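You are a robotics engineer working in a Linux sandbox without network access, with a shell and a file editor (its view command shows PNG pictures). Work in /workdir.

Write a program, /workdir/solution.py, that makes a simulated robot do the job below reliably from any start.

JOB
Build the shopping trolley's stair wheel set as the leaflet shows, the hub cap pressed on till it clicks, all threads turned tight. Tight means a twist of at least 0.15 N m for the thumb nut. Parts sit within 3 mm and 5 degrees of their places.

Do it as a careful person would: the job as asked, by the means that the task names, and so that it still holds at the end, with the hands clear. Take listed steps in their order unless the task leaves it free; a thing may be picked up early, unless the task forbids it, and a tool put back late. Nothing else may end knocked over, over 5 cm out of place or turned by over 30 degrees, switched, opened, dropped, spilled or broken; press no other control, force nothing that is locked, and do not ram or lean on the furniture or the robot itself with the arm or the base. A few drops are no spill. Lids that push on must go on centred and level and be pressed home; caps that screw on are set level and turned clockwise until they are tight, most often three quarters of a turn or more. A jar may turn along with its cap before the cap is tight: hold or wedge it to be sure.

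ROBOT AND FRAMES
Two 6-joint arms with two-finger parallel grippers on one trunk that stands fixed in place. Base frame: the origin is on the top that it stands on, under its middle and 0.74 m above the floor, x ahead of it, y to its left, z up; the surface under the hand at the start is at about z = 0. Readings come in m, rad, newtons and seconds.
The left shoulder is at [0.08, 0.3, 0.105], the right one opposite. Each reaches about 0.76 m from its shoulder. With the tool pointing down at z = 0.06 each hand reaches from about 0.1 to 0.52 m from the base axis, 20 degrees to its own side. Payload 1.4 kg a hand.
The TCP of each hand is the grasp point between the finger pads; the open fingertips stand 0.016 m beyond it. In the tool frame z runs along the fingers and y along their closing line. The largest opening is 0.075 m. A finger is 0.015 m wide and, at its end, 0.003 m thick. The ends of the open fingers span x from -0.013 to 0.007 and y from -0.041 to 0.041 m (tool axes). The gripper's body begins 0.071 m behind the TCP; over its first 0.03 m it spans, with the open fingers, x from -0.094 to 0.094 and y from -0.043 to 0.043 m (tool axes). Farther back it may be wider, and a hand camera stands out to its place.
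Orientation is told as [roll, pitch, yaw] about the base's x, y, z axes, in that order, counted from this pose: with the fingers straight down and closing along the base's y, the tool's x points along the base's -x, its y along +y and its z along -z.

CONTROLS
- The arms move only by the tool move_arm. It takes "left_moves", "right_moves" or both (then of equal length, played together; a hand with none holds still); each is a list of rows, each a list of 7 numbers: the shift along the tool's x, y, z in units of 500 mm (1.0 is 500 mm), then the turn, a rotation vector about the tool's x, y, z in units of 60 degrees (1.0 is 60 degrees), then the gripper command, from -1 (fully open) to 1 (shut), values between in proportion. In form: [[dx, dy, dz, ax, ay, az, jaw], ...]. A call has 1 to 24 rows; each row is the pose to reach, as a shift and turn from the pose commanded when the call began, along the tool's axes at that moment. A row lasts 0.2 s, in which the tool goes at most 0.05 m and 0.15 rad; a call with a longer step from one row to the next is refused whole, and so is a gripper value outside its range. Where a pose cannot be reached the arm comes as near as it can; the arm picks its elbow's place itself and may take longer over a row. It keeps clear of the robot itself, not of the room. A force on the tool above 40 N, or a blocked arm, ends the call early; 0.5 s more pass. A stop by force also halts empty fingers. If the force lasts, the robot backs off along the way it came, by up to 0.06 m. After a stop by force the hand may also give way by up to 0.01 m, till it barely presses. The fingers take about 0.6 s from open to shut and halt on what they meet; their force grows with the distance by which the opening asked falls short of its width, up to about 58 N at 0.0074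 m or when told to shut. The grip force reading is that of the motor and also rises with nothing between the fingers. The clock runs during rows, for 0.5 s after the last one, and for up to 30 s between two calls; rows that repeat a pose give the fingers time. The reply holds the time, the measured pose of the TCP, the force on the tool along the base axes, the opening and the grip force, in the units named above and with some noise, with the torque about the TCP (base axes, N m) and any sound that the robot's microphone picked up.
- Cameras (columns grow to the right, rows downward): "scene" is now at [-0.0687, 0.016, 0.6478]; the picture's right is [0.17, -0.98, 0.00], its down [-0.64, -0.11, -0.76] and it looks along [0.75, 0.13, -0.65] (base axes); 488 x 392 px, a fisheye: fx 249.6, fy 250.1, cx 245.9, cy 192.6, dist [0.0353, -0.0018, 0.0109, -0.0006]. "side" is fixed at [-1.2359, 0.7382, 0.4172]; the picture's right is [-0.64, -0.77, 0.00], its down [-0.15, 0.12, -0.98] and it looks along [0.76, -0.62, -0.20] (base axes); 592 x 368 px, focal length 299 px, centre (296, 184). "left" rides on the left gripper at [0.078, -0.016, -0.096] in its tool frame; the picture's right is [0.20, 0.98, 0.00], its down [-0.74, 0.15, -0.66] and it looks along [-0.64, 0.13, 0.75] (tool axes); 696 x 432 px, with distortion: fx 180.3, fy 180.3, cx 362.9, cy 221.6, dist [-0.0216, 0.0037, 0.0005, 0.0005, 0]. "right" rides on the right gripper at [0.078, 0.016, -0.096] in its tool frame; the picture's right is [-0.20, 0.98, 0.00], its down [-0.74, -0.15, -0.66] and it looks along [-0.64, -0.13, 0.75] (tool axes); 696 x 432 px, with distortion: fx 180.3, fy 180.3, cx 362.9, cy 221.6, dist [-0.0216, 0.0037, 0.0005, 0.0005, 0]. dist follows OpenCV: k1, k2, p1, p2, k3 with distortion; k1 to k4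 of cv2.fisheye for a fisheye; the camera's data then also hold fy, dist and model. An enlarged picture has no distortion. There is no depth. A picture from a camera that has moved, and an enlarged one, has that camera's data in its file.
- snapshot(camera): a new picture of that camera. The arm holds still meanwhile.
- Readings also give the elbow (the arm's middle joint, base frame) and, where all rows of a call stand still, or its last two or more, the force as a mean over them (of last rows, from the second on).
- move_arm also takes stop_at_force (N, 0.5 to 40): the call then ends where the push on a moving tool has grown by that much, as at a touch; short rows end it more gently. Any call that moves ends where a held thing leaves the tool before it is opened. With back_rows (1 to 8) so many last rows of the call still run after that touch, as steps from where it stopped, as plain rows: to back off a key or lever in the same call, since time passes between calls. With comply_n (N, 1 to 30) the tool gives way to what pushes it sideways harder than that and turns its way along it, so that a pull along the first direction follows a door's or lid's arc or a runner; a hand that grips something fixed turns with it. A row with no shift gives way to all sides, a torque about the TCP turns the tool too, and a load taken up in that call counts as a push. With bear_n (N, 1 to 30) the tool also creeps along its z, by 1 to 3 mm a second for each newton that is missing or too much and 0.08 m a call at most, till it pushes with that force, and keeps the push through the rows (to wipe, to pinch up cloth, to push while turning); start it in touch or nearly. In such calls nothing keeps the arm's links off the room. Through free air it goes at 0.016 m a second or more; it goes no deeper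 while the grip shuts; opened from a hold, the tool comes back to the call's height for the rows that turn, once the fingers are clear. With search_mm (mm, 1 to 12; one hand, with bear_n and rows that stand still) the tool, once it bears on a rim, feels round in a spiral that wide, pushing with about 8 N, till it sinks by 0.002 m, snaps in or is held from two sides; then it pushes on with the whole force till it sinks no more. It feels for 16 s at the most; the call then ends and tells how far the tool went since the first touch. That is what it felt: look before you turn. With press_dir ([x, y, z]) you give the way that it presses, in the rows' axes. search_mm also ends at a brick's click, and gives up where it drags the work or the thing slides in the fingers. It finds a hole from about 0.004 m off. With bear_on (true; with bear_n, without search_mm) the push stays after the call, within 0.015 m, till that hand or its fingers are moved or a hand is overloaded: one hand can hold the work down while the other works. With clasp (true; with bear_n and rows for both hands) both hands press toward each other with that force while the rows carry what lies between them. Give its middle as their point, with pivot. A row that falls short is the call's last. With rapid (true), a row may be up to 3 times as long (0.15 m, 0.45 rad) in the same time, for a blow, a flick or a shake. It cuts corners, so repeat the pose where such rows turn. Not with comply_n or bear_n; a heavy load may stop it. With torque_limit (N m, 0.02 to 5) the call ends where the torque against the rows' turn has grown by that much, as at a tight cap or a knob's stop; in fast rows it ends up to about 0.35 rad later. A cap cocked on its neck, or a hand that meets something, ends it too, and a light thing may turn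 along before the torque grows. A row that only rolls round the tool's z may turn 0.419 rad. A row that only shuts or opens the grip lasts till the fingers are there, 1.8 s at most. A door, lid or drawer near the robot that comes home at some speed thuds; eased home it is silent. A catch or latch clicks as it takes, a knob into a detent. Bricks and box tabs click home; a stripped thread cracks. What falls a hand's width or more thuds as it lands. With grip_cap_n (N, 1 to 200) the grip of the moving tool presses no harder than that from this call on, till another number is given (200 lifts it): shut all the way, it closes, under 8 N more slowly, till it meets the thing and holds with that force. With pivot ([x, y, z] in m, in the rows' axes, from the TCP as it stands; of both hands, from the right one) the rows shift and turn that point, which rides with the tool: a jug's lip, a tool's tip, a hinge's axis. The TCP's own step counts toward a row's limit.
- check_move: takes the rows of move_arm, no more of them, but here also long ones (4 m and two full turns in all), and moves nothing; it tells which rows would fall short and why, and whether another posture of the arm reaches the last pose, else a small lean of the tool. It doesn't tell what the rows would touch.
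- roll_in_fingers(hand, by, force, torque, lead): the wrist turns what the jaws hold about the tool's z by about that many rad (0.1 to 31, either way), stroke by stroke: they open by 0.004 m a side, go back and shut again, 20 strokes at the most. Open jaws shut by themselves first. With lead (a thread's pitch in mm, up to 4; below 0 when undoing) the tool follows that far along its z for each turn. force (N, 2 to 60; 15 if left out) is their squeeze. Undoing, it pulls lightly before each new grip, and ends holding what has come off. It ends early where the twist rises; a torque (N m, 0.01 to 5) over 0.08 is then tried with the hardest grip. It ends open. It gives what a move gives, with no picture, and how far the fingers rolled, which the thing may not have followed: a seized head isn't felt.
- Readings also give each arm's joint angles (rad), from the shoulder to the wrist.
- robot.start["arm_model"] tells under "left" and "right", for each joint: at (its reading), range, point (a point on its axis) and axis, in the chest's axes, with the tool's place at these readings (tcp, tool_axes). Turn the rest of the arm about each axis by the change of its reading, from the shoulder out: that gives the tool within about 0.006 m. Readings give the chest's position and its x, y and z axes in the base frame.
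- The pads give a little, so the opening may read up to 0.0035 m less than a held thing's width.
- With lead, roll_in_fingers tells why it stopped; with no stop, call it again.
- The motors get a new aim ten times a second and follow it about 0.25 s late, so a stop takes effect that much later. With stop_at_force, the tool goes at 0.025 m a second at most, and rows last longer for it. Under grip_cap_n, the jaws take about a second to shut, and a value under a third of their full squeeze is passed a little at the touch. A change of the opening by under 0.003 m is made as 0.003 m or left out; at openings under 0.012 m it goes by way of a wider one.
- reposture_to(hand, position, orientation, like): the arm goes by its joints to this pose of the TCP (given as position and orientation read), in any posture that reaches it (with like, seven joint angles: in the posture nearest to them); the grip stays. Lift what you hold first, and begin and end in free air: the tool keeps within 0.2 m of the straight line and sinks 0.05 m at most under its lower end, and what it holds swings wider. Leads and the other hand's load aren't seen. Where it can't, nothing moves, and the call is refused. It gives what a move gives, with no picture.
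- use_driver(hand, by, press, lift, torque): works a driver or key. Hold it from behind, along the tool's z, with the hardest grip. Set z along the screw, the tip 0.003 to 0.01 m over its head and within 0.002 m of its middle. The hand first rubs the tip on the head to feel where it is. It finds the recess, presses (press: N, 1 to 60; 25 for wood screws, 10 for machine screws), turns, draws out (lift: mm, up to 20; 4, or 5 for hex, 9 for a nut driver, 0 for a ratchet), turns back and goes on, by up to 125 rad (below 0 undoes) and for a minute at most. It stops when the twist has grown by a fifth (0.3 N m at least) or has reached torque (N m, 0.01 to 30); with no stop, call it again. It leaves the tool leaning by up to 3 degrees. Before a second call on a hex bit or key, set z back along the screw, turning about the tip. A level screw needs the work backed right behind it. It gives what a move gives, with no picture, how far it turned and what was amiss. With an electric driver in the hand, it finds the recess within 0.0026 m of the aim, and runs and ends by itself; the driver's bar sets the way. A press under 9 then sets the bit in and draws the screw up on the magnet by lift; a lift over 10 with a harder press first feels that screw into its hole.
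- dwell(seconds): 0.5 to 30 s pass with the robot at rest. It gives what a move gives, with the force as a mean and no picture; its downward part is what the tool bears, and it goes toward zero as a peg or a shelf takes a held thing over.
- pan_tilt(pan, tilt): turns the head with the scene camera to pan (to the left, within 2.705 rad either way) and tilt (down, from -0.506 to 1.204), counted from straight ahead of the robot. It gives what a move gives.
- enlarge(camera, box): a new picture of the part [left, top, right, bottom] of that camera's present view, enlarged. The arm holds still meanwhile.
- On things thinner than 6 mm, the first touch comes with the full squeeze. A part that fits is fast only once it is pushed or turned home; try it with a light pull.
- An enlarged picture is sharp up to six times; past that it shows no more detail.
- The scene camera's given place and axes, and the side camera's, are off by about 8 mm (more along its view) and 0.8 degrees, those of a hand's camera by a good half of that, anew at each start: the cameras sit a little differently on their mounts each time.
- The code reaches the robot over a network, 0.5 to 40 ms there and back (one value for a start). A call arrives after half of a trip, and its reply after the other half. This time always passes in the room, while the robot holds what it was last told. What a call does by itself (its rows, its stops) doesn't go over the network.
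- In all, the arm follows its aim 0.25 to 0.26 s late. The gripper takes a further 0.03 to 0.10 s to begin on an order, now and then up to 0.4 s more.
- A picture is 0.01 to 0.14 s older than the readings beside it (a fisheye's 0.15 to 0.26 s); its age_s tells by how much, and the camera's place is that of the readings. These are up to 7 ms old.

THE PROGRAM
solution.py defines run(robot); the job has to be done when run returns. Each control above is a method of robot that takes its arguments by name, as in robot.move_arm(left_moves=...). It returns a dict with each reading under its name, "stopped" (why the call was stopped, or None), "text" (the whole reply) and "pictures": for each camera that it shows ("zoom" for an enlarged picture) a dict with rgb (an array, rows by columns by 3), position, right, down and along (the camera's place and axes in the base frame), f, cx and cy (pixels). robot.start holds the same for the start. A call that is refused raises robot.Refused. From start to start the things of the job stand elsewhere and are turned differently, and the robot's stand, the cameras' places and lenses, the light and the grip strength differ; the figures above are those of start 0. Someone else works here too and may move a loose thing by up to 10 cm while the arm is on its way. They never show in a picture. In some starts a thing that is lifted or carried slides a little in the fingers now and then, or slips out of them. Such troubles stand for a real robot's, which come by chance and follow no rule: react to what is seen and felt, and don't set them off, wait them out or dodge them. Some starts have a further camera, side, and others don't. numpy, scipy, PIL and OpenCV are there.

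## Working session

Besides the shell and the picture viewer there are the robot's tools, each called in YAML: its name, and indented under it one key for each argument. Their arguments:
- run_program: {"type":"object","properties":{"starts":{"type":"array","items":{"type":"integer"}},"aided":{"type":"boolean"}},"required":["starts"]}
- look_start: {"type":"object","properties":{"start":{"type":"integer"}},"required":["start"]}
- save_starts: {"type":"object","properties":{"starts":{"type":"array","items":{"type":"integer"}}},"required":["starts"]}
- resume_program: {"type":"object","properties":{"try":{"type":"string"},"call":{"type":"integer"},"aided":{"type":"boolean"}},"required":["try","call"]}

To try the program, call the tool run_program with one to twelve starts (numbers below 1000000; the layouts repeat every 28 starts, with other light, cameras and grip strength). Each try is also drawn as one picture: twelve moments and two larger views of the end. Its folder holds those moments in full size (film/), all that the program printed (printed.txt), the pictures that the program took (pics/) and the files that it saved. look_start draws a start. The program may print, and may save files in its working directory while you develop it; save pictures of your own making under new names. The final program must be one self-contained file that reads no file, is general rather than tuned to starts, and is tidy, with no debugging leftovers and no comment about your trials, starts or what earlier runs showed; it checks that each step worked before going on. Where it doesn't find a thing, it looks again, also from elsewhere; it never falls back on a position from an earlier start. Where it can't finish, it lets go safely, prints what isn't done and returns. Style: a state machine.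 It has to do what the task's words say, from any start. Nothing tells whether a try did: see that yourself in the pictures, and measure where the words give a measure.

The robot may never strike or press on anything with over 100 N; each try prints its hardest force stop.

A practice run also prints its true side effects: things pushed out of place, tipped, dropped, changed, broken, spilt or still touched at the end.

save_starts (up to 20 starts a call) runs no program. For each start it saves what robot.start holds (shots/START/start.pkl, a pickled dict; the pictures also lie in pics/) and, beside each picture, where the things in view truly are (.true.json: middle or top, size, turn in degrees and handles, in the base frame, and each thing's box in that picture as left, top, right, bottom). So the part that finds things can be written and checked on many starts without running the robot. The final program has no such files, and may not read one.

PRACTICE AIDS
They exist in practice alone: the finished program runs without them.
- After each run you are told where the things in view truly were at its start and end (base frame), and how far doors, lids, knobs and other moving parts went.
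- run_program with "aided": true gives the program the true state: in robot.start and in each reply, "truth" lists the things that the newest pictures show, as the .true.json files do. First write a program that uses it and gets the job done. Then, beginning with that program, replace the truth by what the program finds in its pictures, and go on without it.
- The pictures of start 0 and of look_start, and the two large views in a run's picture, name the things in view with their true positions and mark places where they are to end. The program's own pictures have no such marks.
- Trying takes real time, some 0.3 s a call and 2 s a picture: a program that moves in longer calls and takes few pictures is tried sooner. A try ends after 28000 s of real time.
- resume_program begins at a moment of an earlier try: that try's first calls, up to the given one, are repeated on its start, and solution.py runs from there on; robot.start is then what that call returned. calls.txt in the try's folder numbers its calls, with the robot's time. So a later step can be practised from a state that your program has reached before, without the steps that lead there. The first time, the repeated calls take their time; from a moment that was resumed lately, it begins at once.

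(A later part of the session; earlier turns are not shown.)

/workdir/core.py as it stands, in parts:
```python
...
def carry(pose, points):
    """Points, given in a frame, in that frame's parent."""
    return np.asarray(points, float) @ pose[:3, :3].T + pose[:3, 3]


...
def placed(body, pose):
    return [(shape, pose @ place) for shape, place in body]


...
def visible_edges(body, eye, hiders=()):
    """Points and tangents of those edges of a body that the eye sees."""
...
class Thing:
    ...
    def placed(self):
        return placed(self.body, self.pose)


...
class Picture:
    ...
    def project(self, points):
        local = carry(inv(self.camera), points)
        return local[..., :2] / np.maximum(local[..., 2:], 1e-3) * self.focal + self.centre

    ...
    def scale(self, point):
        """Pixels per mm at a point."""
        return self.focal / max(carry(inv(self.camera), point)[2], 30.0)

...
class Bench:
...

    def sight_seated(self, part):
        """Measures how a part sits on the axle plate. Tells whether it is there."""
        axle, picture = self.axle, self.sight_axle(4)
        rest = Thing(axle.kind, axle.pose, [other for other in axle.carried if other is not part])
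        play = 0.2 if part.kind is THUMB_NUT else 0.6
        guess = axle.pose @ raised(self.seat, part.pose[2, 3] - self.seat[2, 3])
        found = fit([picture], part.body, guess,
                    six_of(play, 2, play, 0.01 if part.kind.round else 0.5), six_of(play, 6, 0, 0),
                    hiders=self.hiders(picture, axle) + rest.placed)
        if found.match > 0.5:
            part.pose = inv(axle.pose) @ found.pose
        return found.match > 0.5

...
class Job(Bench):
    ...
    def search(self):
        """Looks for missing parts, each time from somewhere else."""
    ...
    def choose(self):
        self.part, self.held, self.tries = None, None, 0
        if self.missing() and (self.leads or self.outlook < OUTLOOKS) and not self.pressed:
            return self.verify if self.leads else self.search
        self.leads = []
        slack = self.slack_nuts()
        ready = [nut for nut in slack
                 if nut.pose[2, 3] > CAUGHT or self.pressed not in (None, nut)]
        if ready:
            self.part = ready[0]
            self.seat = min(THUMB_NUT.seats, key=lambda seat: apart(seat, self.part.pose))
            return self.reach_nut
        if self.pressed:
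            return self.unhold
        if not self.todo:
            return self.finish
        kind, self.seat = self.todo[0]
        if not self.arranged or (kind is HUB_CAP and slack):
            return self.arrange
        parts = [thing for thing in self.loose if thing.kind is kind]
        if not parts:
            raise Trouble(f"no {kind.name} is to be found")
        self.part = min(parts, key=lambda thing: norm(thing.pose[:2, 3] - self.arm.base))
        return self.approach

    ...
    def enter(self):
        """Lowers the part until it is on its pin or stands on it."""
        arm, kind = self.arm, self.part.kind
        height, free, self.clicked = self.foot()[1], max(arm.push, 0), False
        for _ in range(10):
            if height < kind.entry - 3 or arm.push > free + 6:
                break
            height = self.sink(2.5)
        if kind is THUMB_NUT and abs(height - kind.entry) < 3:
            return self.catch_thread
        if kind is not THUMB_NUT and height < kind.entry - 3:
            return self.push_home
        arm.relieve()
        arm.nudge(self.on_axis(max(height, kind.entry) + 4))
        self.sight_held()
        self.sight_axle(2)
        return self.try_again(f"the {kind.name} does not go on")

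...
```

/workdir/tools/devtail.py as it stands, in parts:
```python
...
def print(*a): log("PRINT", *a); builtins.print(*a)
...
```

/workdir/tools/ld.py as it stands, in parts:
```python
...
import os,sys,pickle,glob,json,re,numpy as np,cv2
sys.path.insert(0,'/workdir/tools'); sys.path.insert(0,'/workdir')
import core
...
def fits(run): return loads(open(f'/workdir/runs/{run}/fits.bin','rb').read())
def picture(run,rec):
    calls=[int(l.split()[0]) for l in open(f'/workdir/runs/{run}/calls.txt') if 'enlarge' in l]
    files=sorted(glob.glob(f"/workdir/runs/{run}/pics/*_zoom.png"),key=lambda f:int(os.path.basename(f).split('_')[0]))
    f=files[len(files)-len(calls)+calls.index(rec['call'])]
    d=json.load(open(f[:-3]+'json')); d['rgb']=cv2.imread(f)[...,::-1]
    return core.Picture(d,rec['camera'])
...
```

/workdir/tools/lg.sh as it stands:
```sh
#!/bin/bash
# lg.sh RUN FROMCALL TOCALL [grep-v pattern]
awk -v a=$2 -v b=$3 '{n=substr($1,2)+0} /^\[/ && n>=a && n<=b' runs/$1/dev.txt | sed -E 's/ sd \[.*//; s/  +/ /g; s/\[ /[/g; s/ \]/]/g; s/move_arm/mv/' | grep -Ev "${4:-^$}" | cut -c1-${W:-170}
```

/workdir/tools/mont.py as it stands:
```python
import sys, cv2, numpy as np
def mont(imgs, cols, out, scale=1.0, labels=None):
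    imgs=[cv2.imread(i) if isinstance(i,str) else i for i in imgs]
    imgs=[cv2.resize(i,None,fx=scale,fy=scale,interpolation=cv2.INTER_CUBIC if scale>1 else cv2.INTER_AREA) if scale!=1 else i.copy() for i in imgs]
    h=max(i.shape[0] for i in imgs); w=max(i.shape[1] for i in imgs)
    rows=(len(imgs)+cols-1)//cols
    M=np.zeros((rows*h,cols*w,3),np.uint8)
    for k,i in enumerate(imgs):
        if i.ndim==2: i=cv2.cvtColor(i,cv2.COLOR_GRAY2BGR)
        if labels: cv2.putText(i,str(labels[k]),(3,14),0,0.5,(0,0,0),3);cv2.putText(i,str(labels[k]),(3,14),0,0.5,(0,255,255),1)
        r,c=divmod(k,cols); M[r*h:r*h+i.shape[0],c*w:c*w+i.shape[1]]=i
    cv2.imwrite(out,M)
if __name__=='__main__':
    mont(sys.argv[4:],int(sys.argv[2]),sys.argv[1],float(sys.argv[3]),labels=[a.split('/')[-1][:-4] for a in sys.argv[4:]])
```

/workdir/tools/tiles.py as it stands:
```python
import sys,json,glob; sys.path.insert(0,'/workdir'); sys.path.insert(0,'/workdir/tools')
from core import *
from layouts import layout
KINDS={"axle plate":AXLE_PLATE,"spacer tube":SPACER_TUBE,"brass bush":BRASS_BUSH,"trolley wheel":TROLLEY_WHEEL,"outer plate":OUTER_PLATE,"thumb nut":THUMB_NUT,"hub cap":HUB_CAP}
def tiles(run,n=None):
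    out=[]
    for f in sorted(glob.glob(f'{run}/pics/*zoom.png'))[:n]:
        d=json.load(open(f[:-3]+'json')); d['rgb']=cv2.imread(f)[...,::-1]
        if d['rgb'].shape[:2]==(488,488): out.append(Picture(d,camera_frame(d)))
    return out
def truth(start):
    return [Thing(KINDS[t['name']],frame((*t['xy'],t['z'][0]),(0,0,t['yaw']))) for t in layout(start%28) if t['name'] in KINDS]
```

```bash
cd /workdir && cat > /tmp/w2.py <<'E'
import re,sys; sys.path.insert(0,'/workdir/tools')
from ld import *
for run in sys.argv[1:]:
    F={r['call']:r for r in fits(run) if r['who'].startswith('sight_seated')}
    print('==',run); out=''; state=''
    for l in open(f'/workdir/runs/{run}/dev.txt'):
        m=re.search(r'STATE (\w+)',l)
        if m:
            state=m[1]
            if state in('reach_nut','tighten','hold','recover','catch_thread'): out+=('\n' if state in('reach_nut','catch_thread') else '')+f'<{state[:5]}{l.split()[0][1:]}> '
        if 'SITS thumb' in l:
            v=re.search(r'\[([^\]]*)\] T\((.*?)\|z(\d+)',l[l.index('SITS'):]); c=int(l.split()[0][1:])
            if v: out+='%.1f/%.1f '%(float(v[1].split()[2]),F[c]['pose'][2,3]-float(v[2].split(',')[2])-56)
        if 'PRINT' in l: out+='!'+l.split('PRINT')[1][:40].strip()+'! '
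    print(out)
E
python3 /tmp/w2.py 025_start66 025_start62 025_start81 025_start79 025_start57 025_start58| cut -c1-260
```

```text
== 025_start66

<catch514> 5.5/7.0 
<catch557> 5.8/7.0 
<catch608> 5.5/7.0 <hold615> 
<reach633> 7.7/7.0 5.0/6.0 4.6/6.0 4.0/5.0 3.5/4.0 3.0/4.0 2.4/3.0 1.9/2.0 1.4/2.0 <tight692> 0.7/1.0 0.1/1.0 -0.6/-0.0 -0.0/0.0 
<reach742> 6.3/7.0 6.0/6.0 5.7/6.0 5.2/5.0 4.6/4.0 4.0/4.0 3.4/3.0 2.7/2.0 1.9/2.0 1.4/1.0 <tight806> 1.1/1.0 0.2/-0.0 0.3/0.0 <hold859> 
<reach876> 5.9/7.0 6.2/6.0 6.3/6.0 6.2/5.0 5.5/4.0 4.8/4.0 4.0/3.0 3.4/2.0 2.8/2.0 2.1/1.0 1.4/1.0 0.8/-0.0 <tight957> -0.7/-0.0 
== 025_start62
!In 'push_home': the left arm stopped sh! <recov345> 
<catch505> 7.3/7.0 
<reach510> 6.1/7.0 
<catch567> 6.9/7.0 
<reach572> 6.4/7.0 
<catch635> 6.5/7.0 <hold642> 
<reach659> 5.9/7.0 6.4/6.0 6.3/6.0 5.8/5.0 5.2/4.0 4.5/4.0 4.0/3.0 3.4/2.0 2.9/2.0 2.3/1.0 1.7/1.0 1.1/-0.0 <tight739> -0.1/0.0 
<reach749> 5.1/7.0 5.5/6.0 5.3/6.0 4.8/5.0 4.3/4.0 3.6/4.0 3.1/3.0 2.5/2.0 1.9/2.0 1.2/1.0 <tight818> 0.4/1.0 0.1/-0.0 -1.1/0.0 <hold873> 
<reach889> 6.6/7.0 6.5/6.0 6.3/6.0 6.1/5.0 5.4/4.0 4.8/4.0 4.1/3.0 3.5/2.0 3.1/2.0 2.6/1.0 1.9/1.0 1.5/-0.0 1.1/0.0 <tight975> -0.2/0.0 
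== 025_start81

<catch522> 6.4/7.0 
<catch568> 5.7/7.0 
<catch614> 6.1/7.0 <hold635> 
<reach653> 7.7/7.0 5.2/6.0 5.1/6.0 4.7/5.0 4.4/4.0 3.6/4.0 2.9/3.0 2.4/2.0 1.5/2.0 0.7/1.0 <tight719> 0.3/1.0 -0.1/0.0 -0.5/-0.0 
<reach758> 5.7/7.0 5.5/6.0 5.2/6.0 4.9/5.0 4.5/4.0 4.0/4.0 2.7/3.0 2.4/2.0 2.0/2.0 0.8/1.0 <tight826> 0.5/1.0 -0.1/-0.0 -0.7/0.0 <hold882> 
<reach898> 5.9/7.0 5.8/6.0 5.8/6.0 6.0/5.0 6.1/4.0 !In 'wind': the nut does not run down it! <recov937> <hold947> 
<reach963> 5.3/4.0 5.4/4.0 5.3/3.0 4.8/2.0 4.3/2.0 3.7/1.0 3.0/1.0 1.7/0.0 !In 'wind': the left arm stopped short:! <recov1026> <hold1036> 
<reach1053> 0.6/-0.0 <tight1068> -0.5/-0.0 !In 'push_home': the left arm stopped sh! <recov1138> !In 'bring': the left hand did not get t! <recov1143> !In 'bring': the left hand did not get t! <recov1148> !In 'bring': the left hand did not get t! <recov1153> !
== 025_start79
!In 'push_home': the left arm stopped sh! <recov370> !In 'approach': the outer plate is no lo! <recov490> 
<catch611> 5.5/7.0 
<catch660> 6.2/7.0 !In 'bring': the thumb nut does not lie! <recov700> 7.4/7.0 
<reach705> 7.5/7.0 7.2/7.0 7.0/6.0 6.7/5.0 6.2/5.0 <hold767> 
<reach784> 6.1/7.0 5.8/6.0 5.5/6.0 5.0/5.0 5.0/2.3 3.0/4.0 2.9/4.0 !In 'wind': the nut is not in the finger! <recov840> !In 'arrange': the axle plate is not to! <recov861> <hold889> 
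<reach905> 3.3/4.0 3.3/2.3 3.3/2.1 !In 'wind': a nut has come off.! <recov929> !In 'verify': the left hand did not get! <recov987> !In 'search': the left hand did not get! <recov999> !In 'verify': the left hand did not get! <recov1073> !In 'search': the left h
== 025_start57

<catch481> 9.3/-55.5 !In 'inspect': the thumb nut did not sta! <recov486> !In 'verify': the left arm stopped short! <recov511> !In 'verify': the left arm stopped short! <recov538> !In 'verify': the left arm stopped short! <recov571> !In 'verify': the left arm 
== 025_start58
!In 'enter': the spacer tube does not go! <recov213> !In 'enter': the spacer tube does not go! <recov325> !In 'enter': the spacer tube does not go! <recov449> !In 'enter': the spacer tube does not go! <recov569> !In 'enter': the brass bush does not go! <recov8
<catch1379> 6.5/7.0 
<catch1428> 7.6/7.0 
<reach1433> 6.1/7.0 
<catch1495> 6.9/7.0 
<reach1500> 6.5/7.0 <hold1535> 
<reach1552> 6.3/7.0 6.2/6.0 5.9/6.0 5.4/5.0 5.4/3.2 4.5/4.0 
```

```bash
cd /workdir && cat > /tmp/w3.py <<'E'
import re,sys; sys.path.insert(0,'/workdir/tools')
from ld import *; from core import *
run=sys.argv[1]; calls=[int(c) for c in sys.argv[2:]]
F=fits(run); tiles=[]
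for c in calls:
    r=min((r for r in F if r['who'].startswith('sight_seated')),key=lambda r:abs(r['call']-c)); p=picture(run,r)
    mid=p.project(carry(r['pose'],(0,0,8))); h=int(p.scale(r['pose'][:3,3])*22); z=220/h
    M=np.array([[z,0,220-z*mid[0]],[0,z,220-z*mid[1]]])
    im=cv2.warpAffine(np.clip((p.rgb[...,::-1]/255)**0.6*255,0,255).astype(np.uint8),M,(440,440),flags=cv2.INTER_CUBIC)
    P,_=visible_edges(placed(r['body'],r['pose']),p.eye,r['hiders'])
    for a in p.project(P)@M[:,:2].T+M[:,2]: cv2.circle(im,tuple(np.round(a).astype(int)),2,(0,255,0),-1)
    cv2.putText(im,'%d %.1fpx/mm'%(r['call'],h/22),(5,20),0,.6,(0,255,255)); tiles.append(im)
while len(tiles)%3: tiles.append(0*tiles[0])
cv2.imwrite('/tmp/m.jpg',np.vstack([np.hstack(tiles[i:i+3]) for i in range(0,len(tiles),3)]))
E
python3 /tmp/w3.py 025_start81 525 912 936 998 1012 720
```

```text
(no output)
```

View /tmp/m.jpg

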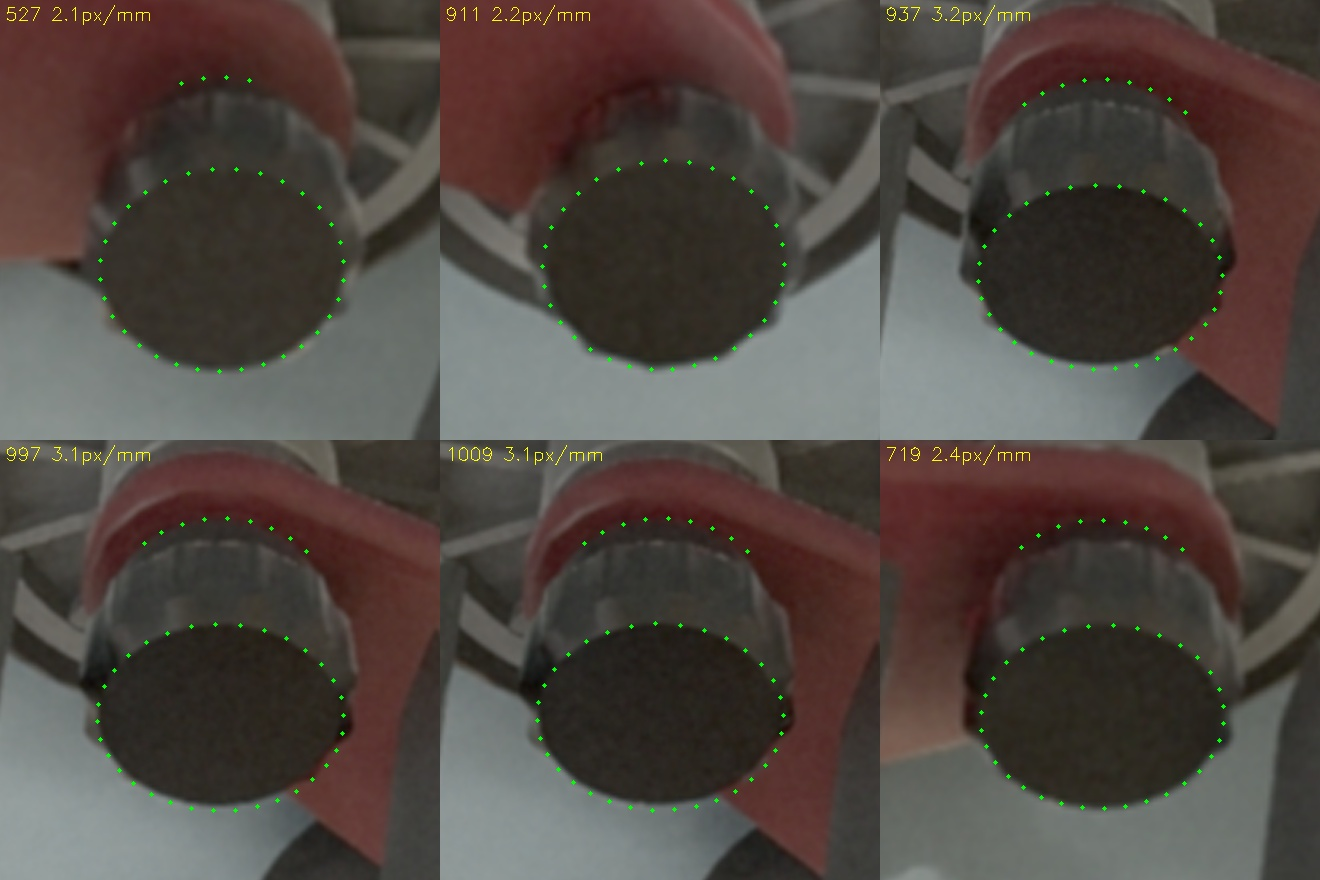

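```bash
cd /workdir && W=200 tools/lg.sh 025_start81 905 1020 "mv|STATE|check" | grep -E "fit|SITS" | grep -v add_sight | cut -c1-140 | head -36; python3 tools/mont.py /tmp/m.jpg 2 1.0 $(ls runs/025_start81/fit*_c937.jpg | head -1) $(ls runs/025_start81/fit*_c997.jpg | head -1) $(ls runs/025_start81/fit*_c719.jpg | head -1) $(ls runs/025_start81/fit*_c527.jpg | head -1)
```

```text
[911 1047s] fit 381 sight<sight_axle match 0.67 n 331 step [2.85 0.89 1.16 0.53 0.81 0.08]
[911 1047s] SITS thumb nut [0.02 -0.28 5.88 0.08 -0.01 0.] T(3,-3,-0.0|z63 y28)
[918 1057s] fit 383 sight<sight_axle match 0.55 n 260 step [-1.44 0.03 0. 0.23 0.49 0.02]
[919 1057s] fit 384 sight<sight_axle match 0.61 n 289 step [-1.33 0.09 -0.04 0.21 0.44 0.07]
[919 1057s] fit 385 sight_seated<leave_nut match 0.91 n 39 step [0.03 -0.11 -0.1 0.03 0. 0.]
[919 1057s] SITS thumb nut [0.03 -0.11 5.78 0.03 0. 0.] T(3,-1,-0.2|z62 y-148)
[925 1068s] fit 386 sight<sight_axle match 0.57 n 268 step [-0.26 0.31 0.02 0.45 0.44 -0.24]
[925 1068s] fit 387 sight_seated<leave_nut match 0.88 n 37 step [0.04 -0.11 0.05 0.03 0.01 0.]
[925 1068s] SITS thumb nut [0.04 -0.11 5.82 0.03 0.01 0.] T(4,-1,-0.3|z62 y34)
[931 1078s] fit 388 sight<sight_axle match 0.59 n 281 step [-1.35 0.22 0.99 0.76 0.6 -0.42]
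[931 1078s] fit 389 sight_seated<leave_nut match 0.70 n 30 step [0.07 -0.07 0.19 0.03 0.03 -0.]
[931 1078s] SITS thumb nut [0.07 -0.07 6.01 0.03 0.03 -0.] T(4,1,1.6|z61 y-143)
[937 1089s] fit 390 sight<sight_axle match 0.59 n 280 step [0.15 0.19 0.78 0.77 0.3 0.08]
[937 1089s] fit 391 sight_seated<leave_nut match 0.62 n 26 step [0.05 0.03 0.1 -0. 0.02 0.]
[937 1089s] SITS thumb nut [0.05 0.03 6.11 -0. 0.02 0.] T(4,1,2.3|z60 y39)
[947 1109s] fit 392 sight<sight_axle match 0.64 n 359 step [1.88 -0.83 0.1 0.29 0.5 0.85]
[976 1147s] fit 403 sight<sight_axle match 0.63 n 312 step [3.27 0.19 0.86 0.18 0.11 -0.24]
[976 1147s] SITS thumb nut [-0.06 0.08 5.35 -0.02 -0.04 -0.] T(3,-3,2.1|z60 y39)
[985 1159s] fit 405 sight<sight_axle match 0.59 n 277 step [-3.03 0.73 0.99 0.76 0.21 -0.86]
[985 1159s] fit 406 sight_seated<leave_nut match 0.66 n 27 step [0.05 -0. 0.08 0.01 0.02 0.]
[985 1159s] SITS thumb nut [0.05 -0. 5.43 0.01 0.02 0.] T(4,-0,1.8|z60 y-137)
[991 1169s] fit 407 sight<sight_axle match 0.59 n 281 step [-1.76 0.43 0.58 0.93 0.2 0.24]
[991 1169s] fit 408 sight_seated<leave_nut match 0.64 n 27 step [0.05 0.03 -0.17 -0. 0.03 0.]
[991 1169s] SITS thumb nut [0.05 0.03 5.26 -0. 0.03 0.] T(5,1,2.1|z59 y47)
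[997 1180s] fit 409 sight<sight_axle match 0.57 n 271 step [0.12 -0.16 0.75 0.94 0. -0.1]
[997 1180s] fit 410 sight_seated<leave_nut match 0.67 n 28 step [0.07 0.01 -0.45 0. 0.03 -0.]
[997 1180s] SITS thumb nut [0.07 0.01 4.81 0. 0.03 -0.] T(5,2,2.7|z58 y-129)
[1003 1190s] fit 411 sight<sight_axle match 0.59 n 277 step [0.53 0.23 0.51 0.93 0.04 -0.3]
[1003 1190s] fit 412 sight_seated<leave_nut match 0.60 n 25 step [0.07 0.03 -0.53 -0.01 0.02 0.]
[1003 1190s] SITS thumb nut [0.07 0.03 4.28 -0.01 0.02 0.] T(4,1,2.0|z58 y54)
[1009 1200s] fit 413 sight<sight_axle match 0.58 n 271 step [-0.2 0.11 0.84 0.94 0.04 0.01]
[1009 1200s] fit 414 sight_seated<leave_nut match 0.60 n 25 step [0.06 -0. -0.61 0.01 0.02 0.]
[1009 1200s] SITS thumb nut [0.06 -0. 3.68 0.01 0.02 0.] T(4,1,2.7|z57 y-125)
[1015 1211s] fit 415 sight<sight_axle match 0.59 n 277 step [0.27 -0. 0.62 0.9 0.06 -0.18]
[1015 1211s] fit 416 sight_seated<leave_nut match 0.64 n 27 step [0.05 0.02 -0.71 -0. 0.03 0.]
[1015 1211s] SITS thumb nut [0.05 0.02 2.96 -0. 0.03 0.] T(4,1,1.8|z57 y56)
```

View /tmp/m.jpg

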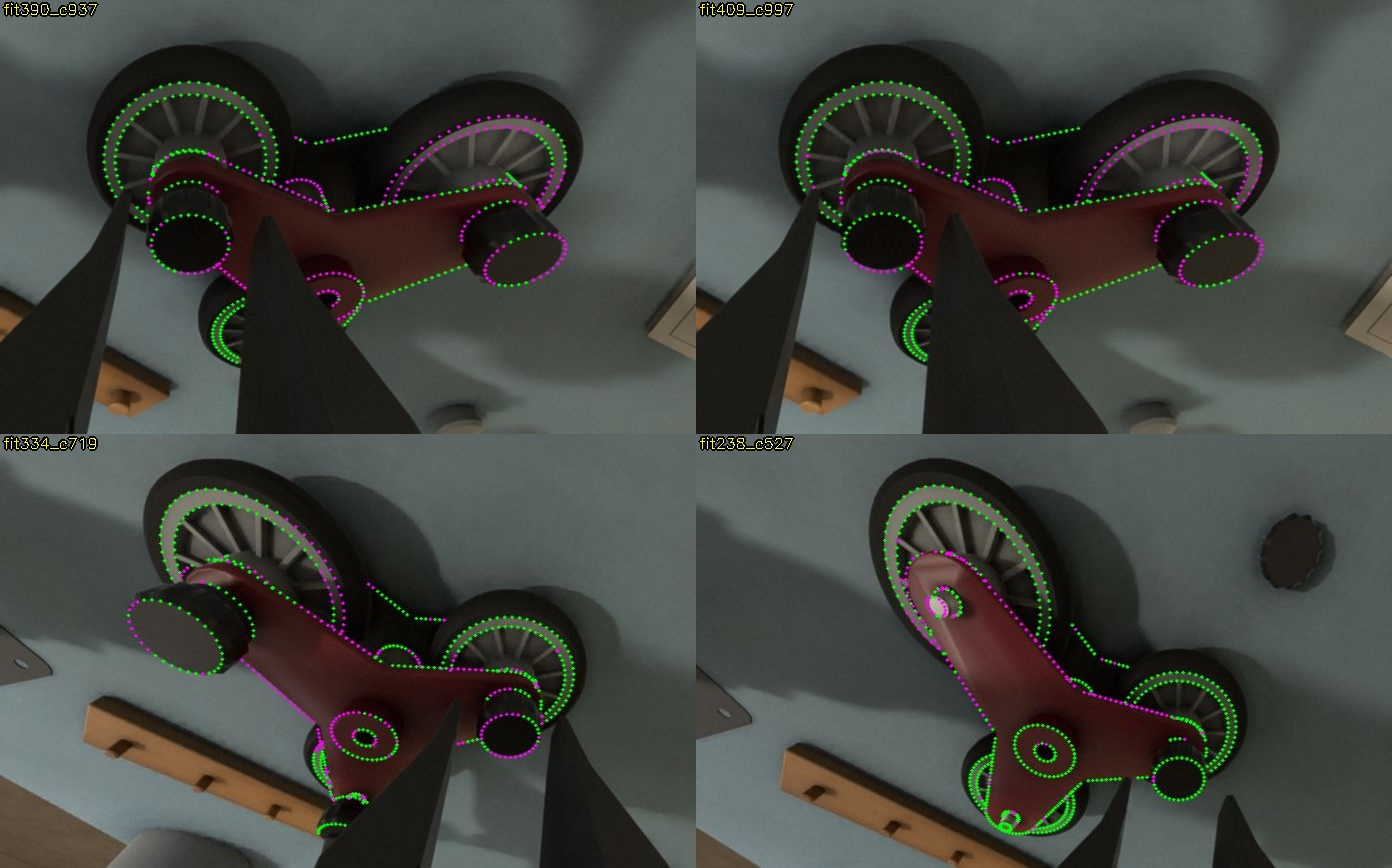

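```bash
cd /workdir && cat > tools/lf.sh <<'E'
#!/bin/bash
# lf.sh RUN FROM TO : compact log, last foot line merged
W=260 tools/lg.sh $1 $2 $3 "${4:-fit }" | awk '/\] foot/{f=$0; sub(/^\[[^]]*\] foot /,"",f); next} {sub(/^\[/,""); sub(/ [0-9]+s\]/,""); sub(/ stops so far.*/,""); if(f&&/ mv /) printf "%s || ", f; f=""; print}' | cut -c1-${W2:-200}
E
chmod +x tools/lf.sh; tools/lf.sh 025_start58 108 175 | head -60
```

```text
[0.45 0.01 53.13 -0.13 -0.04 0.39] push 0.5 || 109 mv 4 [301.9 90.9 76.4] F [-1.0, 0.7, 0.6] M [0.03, 0.09, 0.01] w 22.7 26.5 
[-0.44 0.18 40.09 -0.09 -0.04 -0.] push 0.6 || 111 mv 4 [302. 92.9 63.3] F [0.0, -0.2, 0.2] M [-0.02, -0.03, 0.01] w 22.7 26.3 
[0.69 2.1 26.82 0.4 0.07 0.14] push 0.2 || 113 mv 3 [302.8 91.6 60.2] F [-0.1, 0.1, 1.0] M [0.0, -0.01, 0.01] w 22.7 27.0 
[1.24 0.45 24.06 0.01 -0.06 -0.03] push 1.0 || 115 mv 2 [302.3 90.9 58.2] F [1.0, 0.3, 1.1] M [0.02, 0.01, -0.01] w 22.7 26.8 
[1.24 0.12 21.98 -0.09 -0.1 -0.02] push 1.1 || 117 mv 2 [301.3 91. 57.] F [0.5, -0.2, 0.4] M [0.0, 0.06, -0.04] w 22.7 26.2 
[0.64 1.12 20.57 0.16 -0.05 0.06] push 0.4 || 119 mv 2 [301.2 90.8 57.] F [0.2, 1.3, 0.7] M [0.03, 0.1, -0.07] w 22.7 26.7 
[0.38 0.96 20.49 0.16 -0.05 0.06] push 0.7 || 121 mv 2 [301.1 90.5 56.8] F [-1.5, 1.4, -0.4] M [0.03, -0.02, 0.0] w 22.7 26.6 
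[-0.01 0.72 20.38 0.07 0.21 -0.09] push -0.4 || 123 mv 2 [301.3 88.6 57.6] F [0.2, -0.1, 0.2] M [0.01, 0.0, -0.05] w 22.7 26.4 
[-0.51 -1.4 21.31 -0.38 -0.04 -0.08] push 0.2 || 125 mv 2 [301.8 89.9 57.] F [1.2, -1.1, 2.1] M [0.11, 0.05, 0.05] w 22.7 26.4 
127 held [22.85 -0.57 31.64 -82.19 -122.06 26.72] bias 0.5
127 STATE enter spacer tube
[-0.23 -0.46 20.65 0.1 0.01 0.19] push 2.1 || 128 mv 2 [301.7 89.1 56.9] F [0.7, -0.1, 2.7] M [0.04, 0.06, 0.04] w 22.7 26.8 
[-0.68 -1.25 20.55 -0.06 -0.04 0.07] push 2.7 || 129 mv 2 [303.6 88. 56.6] F [0.1, -0.8, 3.3] M [0.12, 0.1, 0.02] w 22.7 26.3 
[0.77 -3.39 20.35 -0.66 -0.25 0.13] push 3.3 || 130 mv 2 [304.2 87.8 56.6] F [-0.1, -1.1, 4.3] M [0.07, 0.13, -0.01] w 22.7 26.3 
[1.35 -4.03 20.41 -1.01 -0.47 0.12] push 4.3 || 131 mv 2 [303.9 87.6 56.5] F [-0.5, 0.9, 3.3] M [-0.02, 0.03, -0.04] w 22.7 26.0 
[1.02 -4.06 20.33 -1.07 -0.51 -0.28] push 3.3 || 132 mv 2 [304.3 88.1 56.4] F [-2.1, 1.1, 5.2] M [0.03, 0.11, 0.06] w 22.7 27.0 
[1.58 -3.84 20.31 -1.1 -0.42 -0.01] push 5.2 || 133 mv 2 [304.3 88. 56.4] F [-1.2, 0.6, 5.7] M [0.08, 0.11, 0.0] w 22.7 26.3 
[1.44 -3.91 20.24 -1.08 -0.31 -0.12] push 5.7 || 134 mv 2 [304.6 87.9 56.2] F [-1.2, 1.3, 6.2] M [0.08, 0.14, -0.03] w 22.7 26.4 
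[1.67 -4.01 20.06 -0.86 -0.23 0.16] push 6.2 || 135 mv 2 [305. 87.7 56.1] F [-0.7, -0.7, 7.3] M [0.07, 0.17, -0.02] w 22.7 26.3 
[1.94 -4.41 19.94 -1. -0.18 0.04] push 7.3 || 136 mv 2 [304.5 87. 55.9] F [-0.9, 1.6, 7.1] M [0.03, 0.2, -0.09] w 22.7 25.7 
[1.16 -4.75 19.73 -0.86 -0.23 -0.07] push 7.1 || 137 mv 2 [304.8 86.9 55.7] F [-0.7, 1.6, 8.8] M [-0.01, 0.15, -0.07] w 22.7 25.7 
[1.43 -4.97 19.52 -0.86 -0.23 -0.] push 8.8 || 138 mv 6 [305.4 86.1 56.2] F [0.0, 0.8, -0.4] M [-0.02, 0.02, -0.04] w 22.7 25.8 
139 mv 2 [305.7 85.9 56.3] F [-1.0, 0.4, 0.1] M [0.03, 0.03, 0.0] w 22.6 25.8 
140 mv 3 [301.5 90.5 58.6] F [-1.8, 2.4, -2.0] M [-0.05, -0.04, -0.04] w 22.6 26.0 
141 held [23.55 -0.41 30.98 -81.47 -120.85 27.87] bias 0.5
142 AGAIN the spacer tube does not go on
142 STATE align spacer tube
[-0.11 1.29 22.39 1.74 0.67 0.18] push -2.0 || 143 mv 2 [301.1 90.3 57.8] F [0.8, -0.5, -0.8] M [0.03, 0.03, -0.02] w 22.6 25.9 
[-0.12 0.9 21.66 0.66 0.09 -0.17] push -0.8 || 145 mv 2 [301.2 90. 57.3] F [0.9, -0.7, -0.5] M [0.05, 0.01, -0.02] w 22.6 26.6 
[-0.79 -0.02 21.43 -0.05 0.04 -0.13] push -0.5 || 147 mv 2 [301.2 90.1 57.2] F [0.8, -0.3, -0.6] M [0.04, 0.0, 0.03] w 22.6 25.7 
[-0.77 0.1 21.39 -0.05 0.04 -0.13] push -0.6 || 149 mv 2 [301.3 90.2 57.2] F [0.1, 0.1, 0.0] M [0.05, -0.03, 0.04] w 22.6 26.4 
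[-0.84 -0.04 21.39 -0.05 0.04 -0.13] push 0.0 || 151 mv 2 [302.8 89.5 57.6] F [-0.1, 0.0, 0.4] M [-0.01, 0.0, 0.0] w 22.6 26.1 
[0.22 -1.77 21.8 -0.39 -0.17 0.1] push 0.4 || 153 mv 2 [302.9 91.4 56.9] F [-0.4, -0.3, -0.1] M [0.02, 0.0, 0.0] w 22.6 25.7 
[0.95 0.05 21.12 -0.04 -0.01 0.19] push -0.1 || 155 mv 2 [302.7 91.3 56.9] F [-0.7, 0.5, -0.2] M [0.05, 0.0, 0.03] w 22.6 25.3 
[0.91 0.15 21.15 -0.04 -0.01 0.08] push -0.2 || 157 mv 2 [301.7 90.9 57.] F [0.3, 0.3, -0.5] M [0.01, -0.04, -0.01] w 22.6 26.1 
[0.57 0.58 21.15 0.08 0.04 0.13] push -0.5 || 159 mv 2 [301.4 90.5 57.] F [0.3, 1.6, 0.7] M [-0.04, 0.02, -0.02] w 22.6 26.1 
161 held [23.84 -0.32 30.8 -81.32 -120.58 28.14] bias 0.5
161 STATE enter spacer tube
[0.43 0.71 21.12 0.29 0.13 0.08] push 0.7 || 162 mv 2 [301.9 89.5 56.2] F [0.2, -0.1, 1.1] M [0.03, 0.07, 0.02] w 22.6 26.2 
[0.5 -0.52 20.37 0.07 0.04 -0.11] push 1.1 || 163 mv 2 [303.3 88.2 56.1] F [0.6, -0.7, 2.7] M [0.02, 0.1, -0.04] w 22.6 25.8 
[1.41 -2.76 20.34 -0.77 -0.29 -0.08] push 2.7 || 164 mv 2 [303.8 87.7 56.2] F [0.6, -0.4, 4.0] M [0.09, 0.11, 0.02] w 22.6 26.5 
[1.77 -3.47 20.37 -0.86 -0.55 -0.03] push 4.0 || 165 mv 2 [303.7 87.5 56.1] F [0.2, 0.0, 4.3] M [0.09, 0.13, -0.01] w 22.6 26.0 
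[1.59 -3.62 20.29 -0.86 -0.55 -0.03] push 4.3 || 166 mv 2 [303.8 87.7 56.] F [0.1, 0.0, 4.3] M [0.06, 0.12, -0.07] w 22.6 25.6 
[1.76 -3.48 20.17 -0.86 -0.55 -0.03] push 4.3 || 167 mv 2 [303.6 87.5 55.9] F [-0.4, 2.2, 7.2] M [0.12, 0.12, -0.03] w 22.6 26.4 
[1.46 -3.53 20.07 -0.75 -0.52 -0.03] push 7.2 || 168 mv 4 [304.2 87.6 56.4] F [-0.3, 0.1, -0.2] M [-0.02, 0.01, -0.02] w 22.6 25.7 
169 mv 2 [304.1 87.6 56.5] F [-0.7, 0.8, -0.3] M [-0.02, -0.02, -0.01] w 22.6 26.0 
170 mv 3 [300.9 90.4 58.1] F [0.0, 0.3, -0.8] M [-0.02, -0.02, 0.02] w 22.6 26.0 
171 held [23.97 -0.3 30.69 -81.27 -120.43 28.37] bias 0.5
172 AGAIN the spacer tube does not go on
172 STATE align spacer tube
[-0.29 0.96 22.28 0.53 -0.09 0.25] push -0.8 || 173 mv 2 [300.9 90.1 58.1] F [-0.1, 0.3, 0.1] M [0.04, -0.02, 0.03] w 22.6 25.5 
[-0.96 0.49 22.41 0.4 0.1 0.14] push 0.1 || 175 mv 2 [301.6 89.4 58.2] F [0.5, -1.3, 0.9] M [0.01, 0.04, 0.01] w 22.6 25.9 
```

```bash
cd /workdir && W=170 tools/lg.sh 025_start58 84 108 "mv" | head -30; python3 tools/mont.py /tmp/m.jpg 2 1.0 $(ls runs/025_start58/fit*_c127.jpg) $(ls runs/025_start58/fit*_c126.jpg | head -1) $(ls runs/025_start58/fit*_c142.jpg | head -1)
```

```text
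[88 136s] fit 51 sight<approach match 0.77 n 66 step [-7.2 12.79 11.68 0.7 0.77 -0.]
[88 136s] fit 52 sight<approach match 0.77 n 66 step [-0.81 0.7 -0.27 0.68 0.77 -0.]
[90 137s] fit 53 sight<approach match 0.46 n 38 step [3.58 -5.54 1.95 0.04 0.09 0.]
[90 137s] fit 54 sight<approach match 0.73 n 60 step [-1.31 -0.73 0.26 0.56 0.68 0.]
[90 137s] part T(15,-6,0.3|z12 y-58) grip 0.0035403443124946143 36.0
[90 137s] STATE grasp spacer tube
[96 144s] fit 55 fit_held<<genexpr> match 0.76 n 26 step [-0.49 -0.09 -0.02 0.06 -0.94 -0.]
[96 144s] fit 56 fit_held<<genexpr> match 0.74 n 25 step [-0.05 -0.18 -0.57 0.1 -1.04 -0.]
[96 144s] held [20.62 -0.24 33.9 -82.42 -122.67 25.82] bias 0.5
[98 146s] fit 57 fit_held<<genexpr> match 0.77 n 60 step [1.19 -0.21 0.05 0.07 1.19 -0.]
[98 146s] fit 58 fit_held<<genexpr> match 0.86 n 67 step [0.97 -0.18 0.48 0.03 1.6 -0.]
[98 146s] held [22.3 -0.48 33.52 -81.76 -121.74 26.48] bias 0.5
[98 146s] STATE bring spacer tube
[101 151s] fit 59 fit_held<<genexpr> match 0.73 n 48 step [-0.14 -0.03 0.01 -0.03 1.17 0.]
[101 151s] fit 60 fit_held<<genexpr> match 0.72 n 48 step [0.93 -0.3 -2.51 -0.17 -0.9 0.]
[101 151s] SLID -1.6511281688725958 [-0.9 1.52 1.39 -0.78 -0.47 0.09]
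[101 151s] fit 61 fit_held<sight_held match 0.57 n 46 step [-0.23 0.04 -0.02 -0.09 0.34 0.]
[101 151s] held [22.76 -0.63 31.71 -82.2 -122.19 26.44] bias 0.5
[102 151s] fit 62 sight<sight_axle match 0.92 n 342 step [-0.7 -0.87 0.41 -0.18 0.03 -0.02]
[102 151s] STATE align spacer tube
[102 151s] foot [0.65 3.05 74. 0.11 -0.03 0.14] push 1.0
[104 152s] fit 63 sight<sight_axle match 0.93 n 344 step [-0.82 -0.74 -0.01 -0.19 -0.01 -0.15]
[104 152s] foot [0.99 2.03 74.31 -0.21 -0.15 -0.08] push 2.1
[106 154s] fit 64 sight<sight_axle match 0.92 n 343 step [-0.52 0.23 -0.01 -0.11 0.02 -0.05]
[106 154s] foot [1.28 0.15 64.72 -0.58 -0.27 -0.09] push 0.7
[108 155s] fit 65 sight<sight_axle match 0.91 n 338 step [0.13 0.24 0.14 -0.13 0.01 0.01]
[108 155s] foot [0.45 0.01 53.13 -0.13 -0.04 0.39] push 0.5
```

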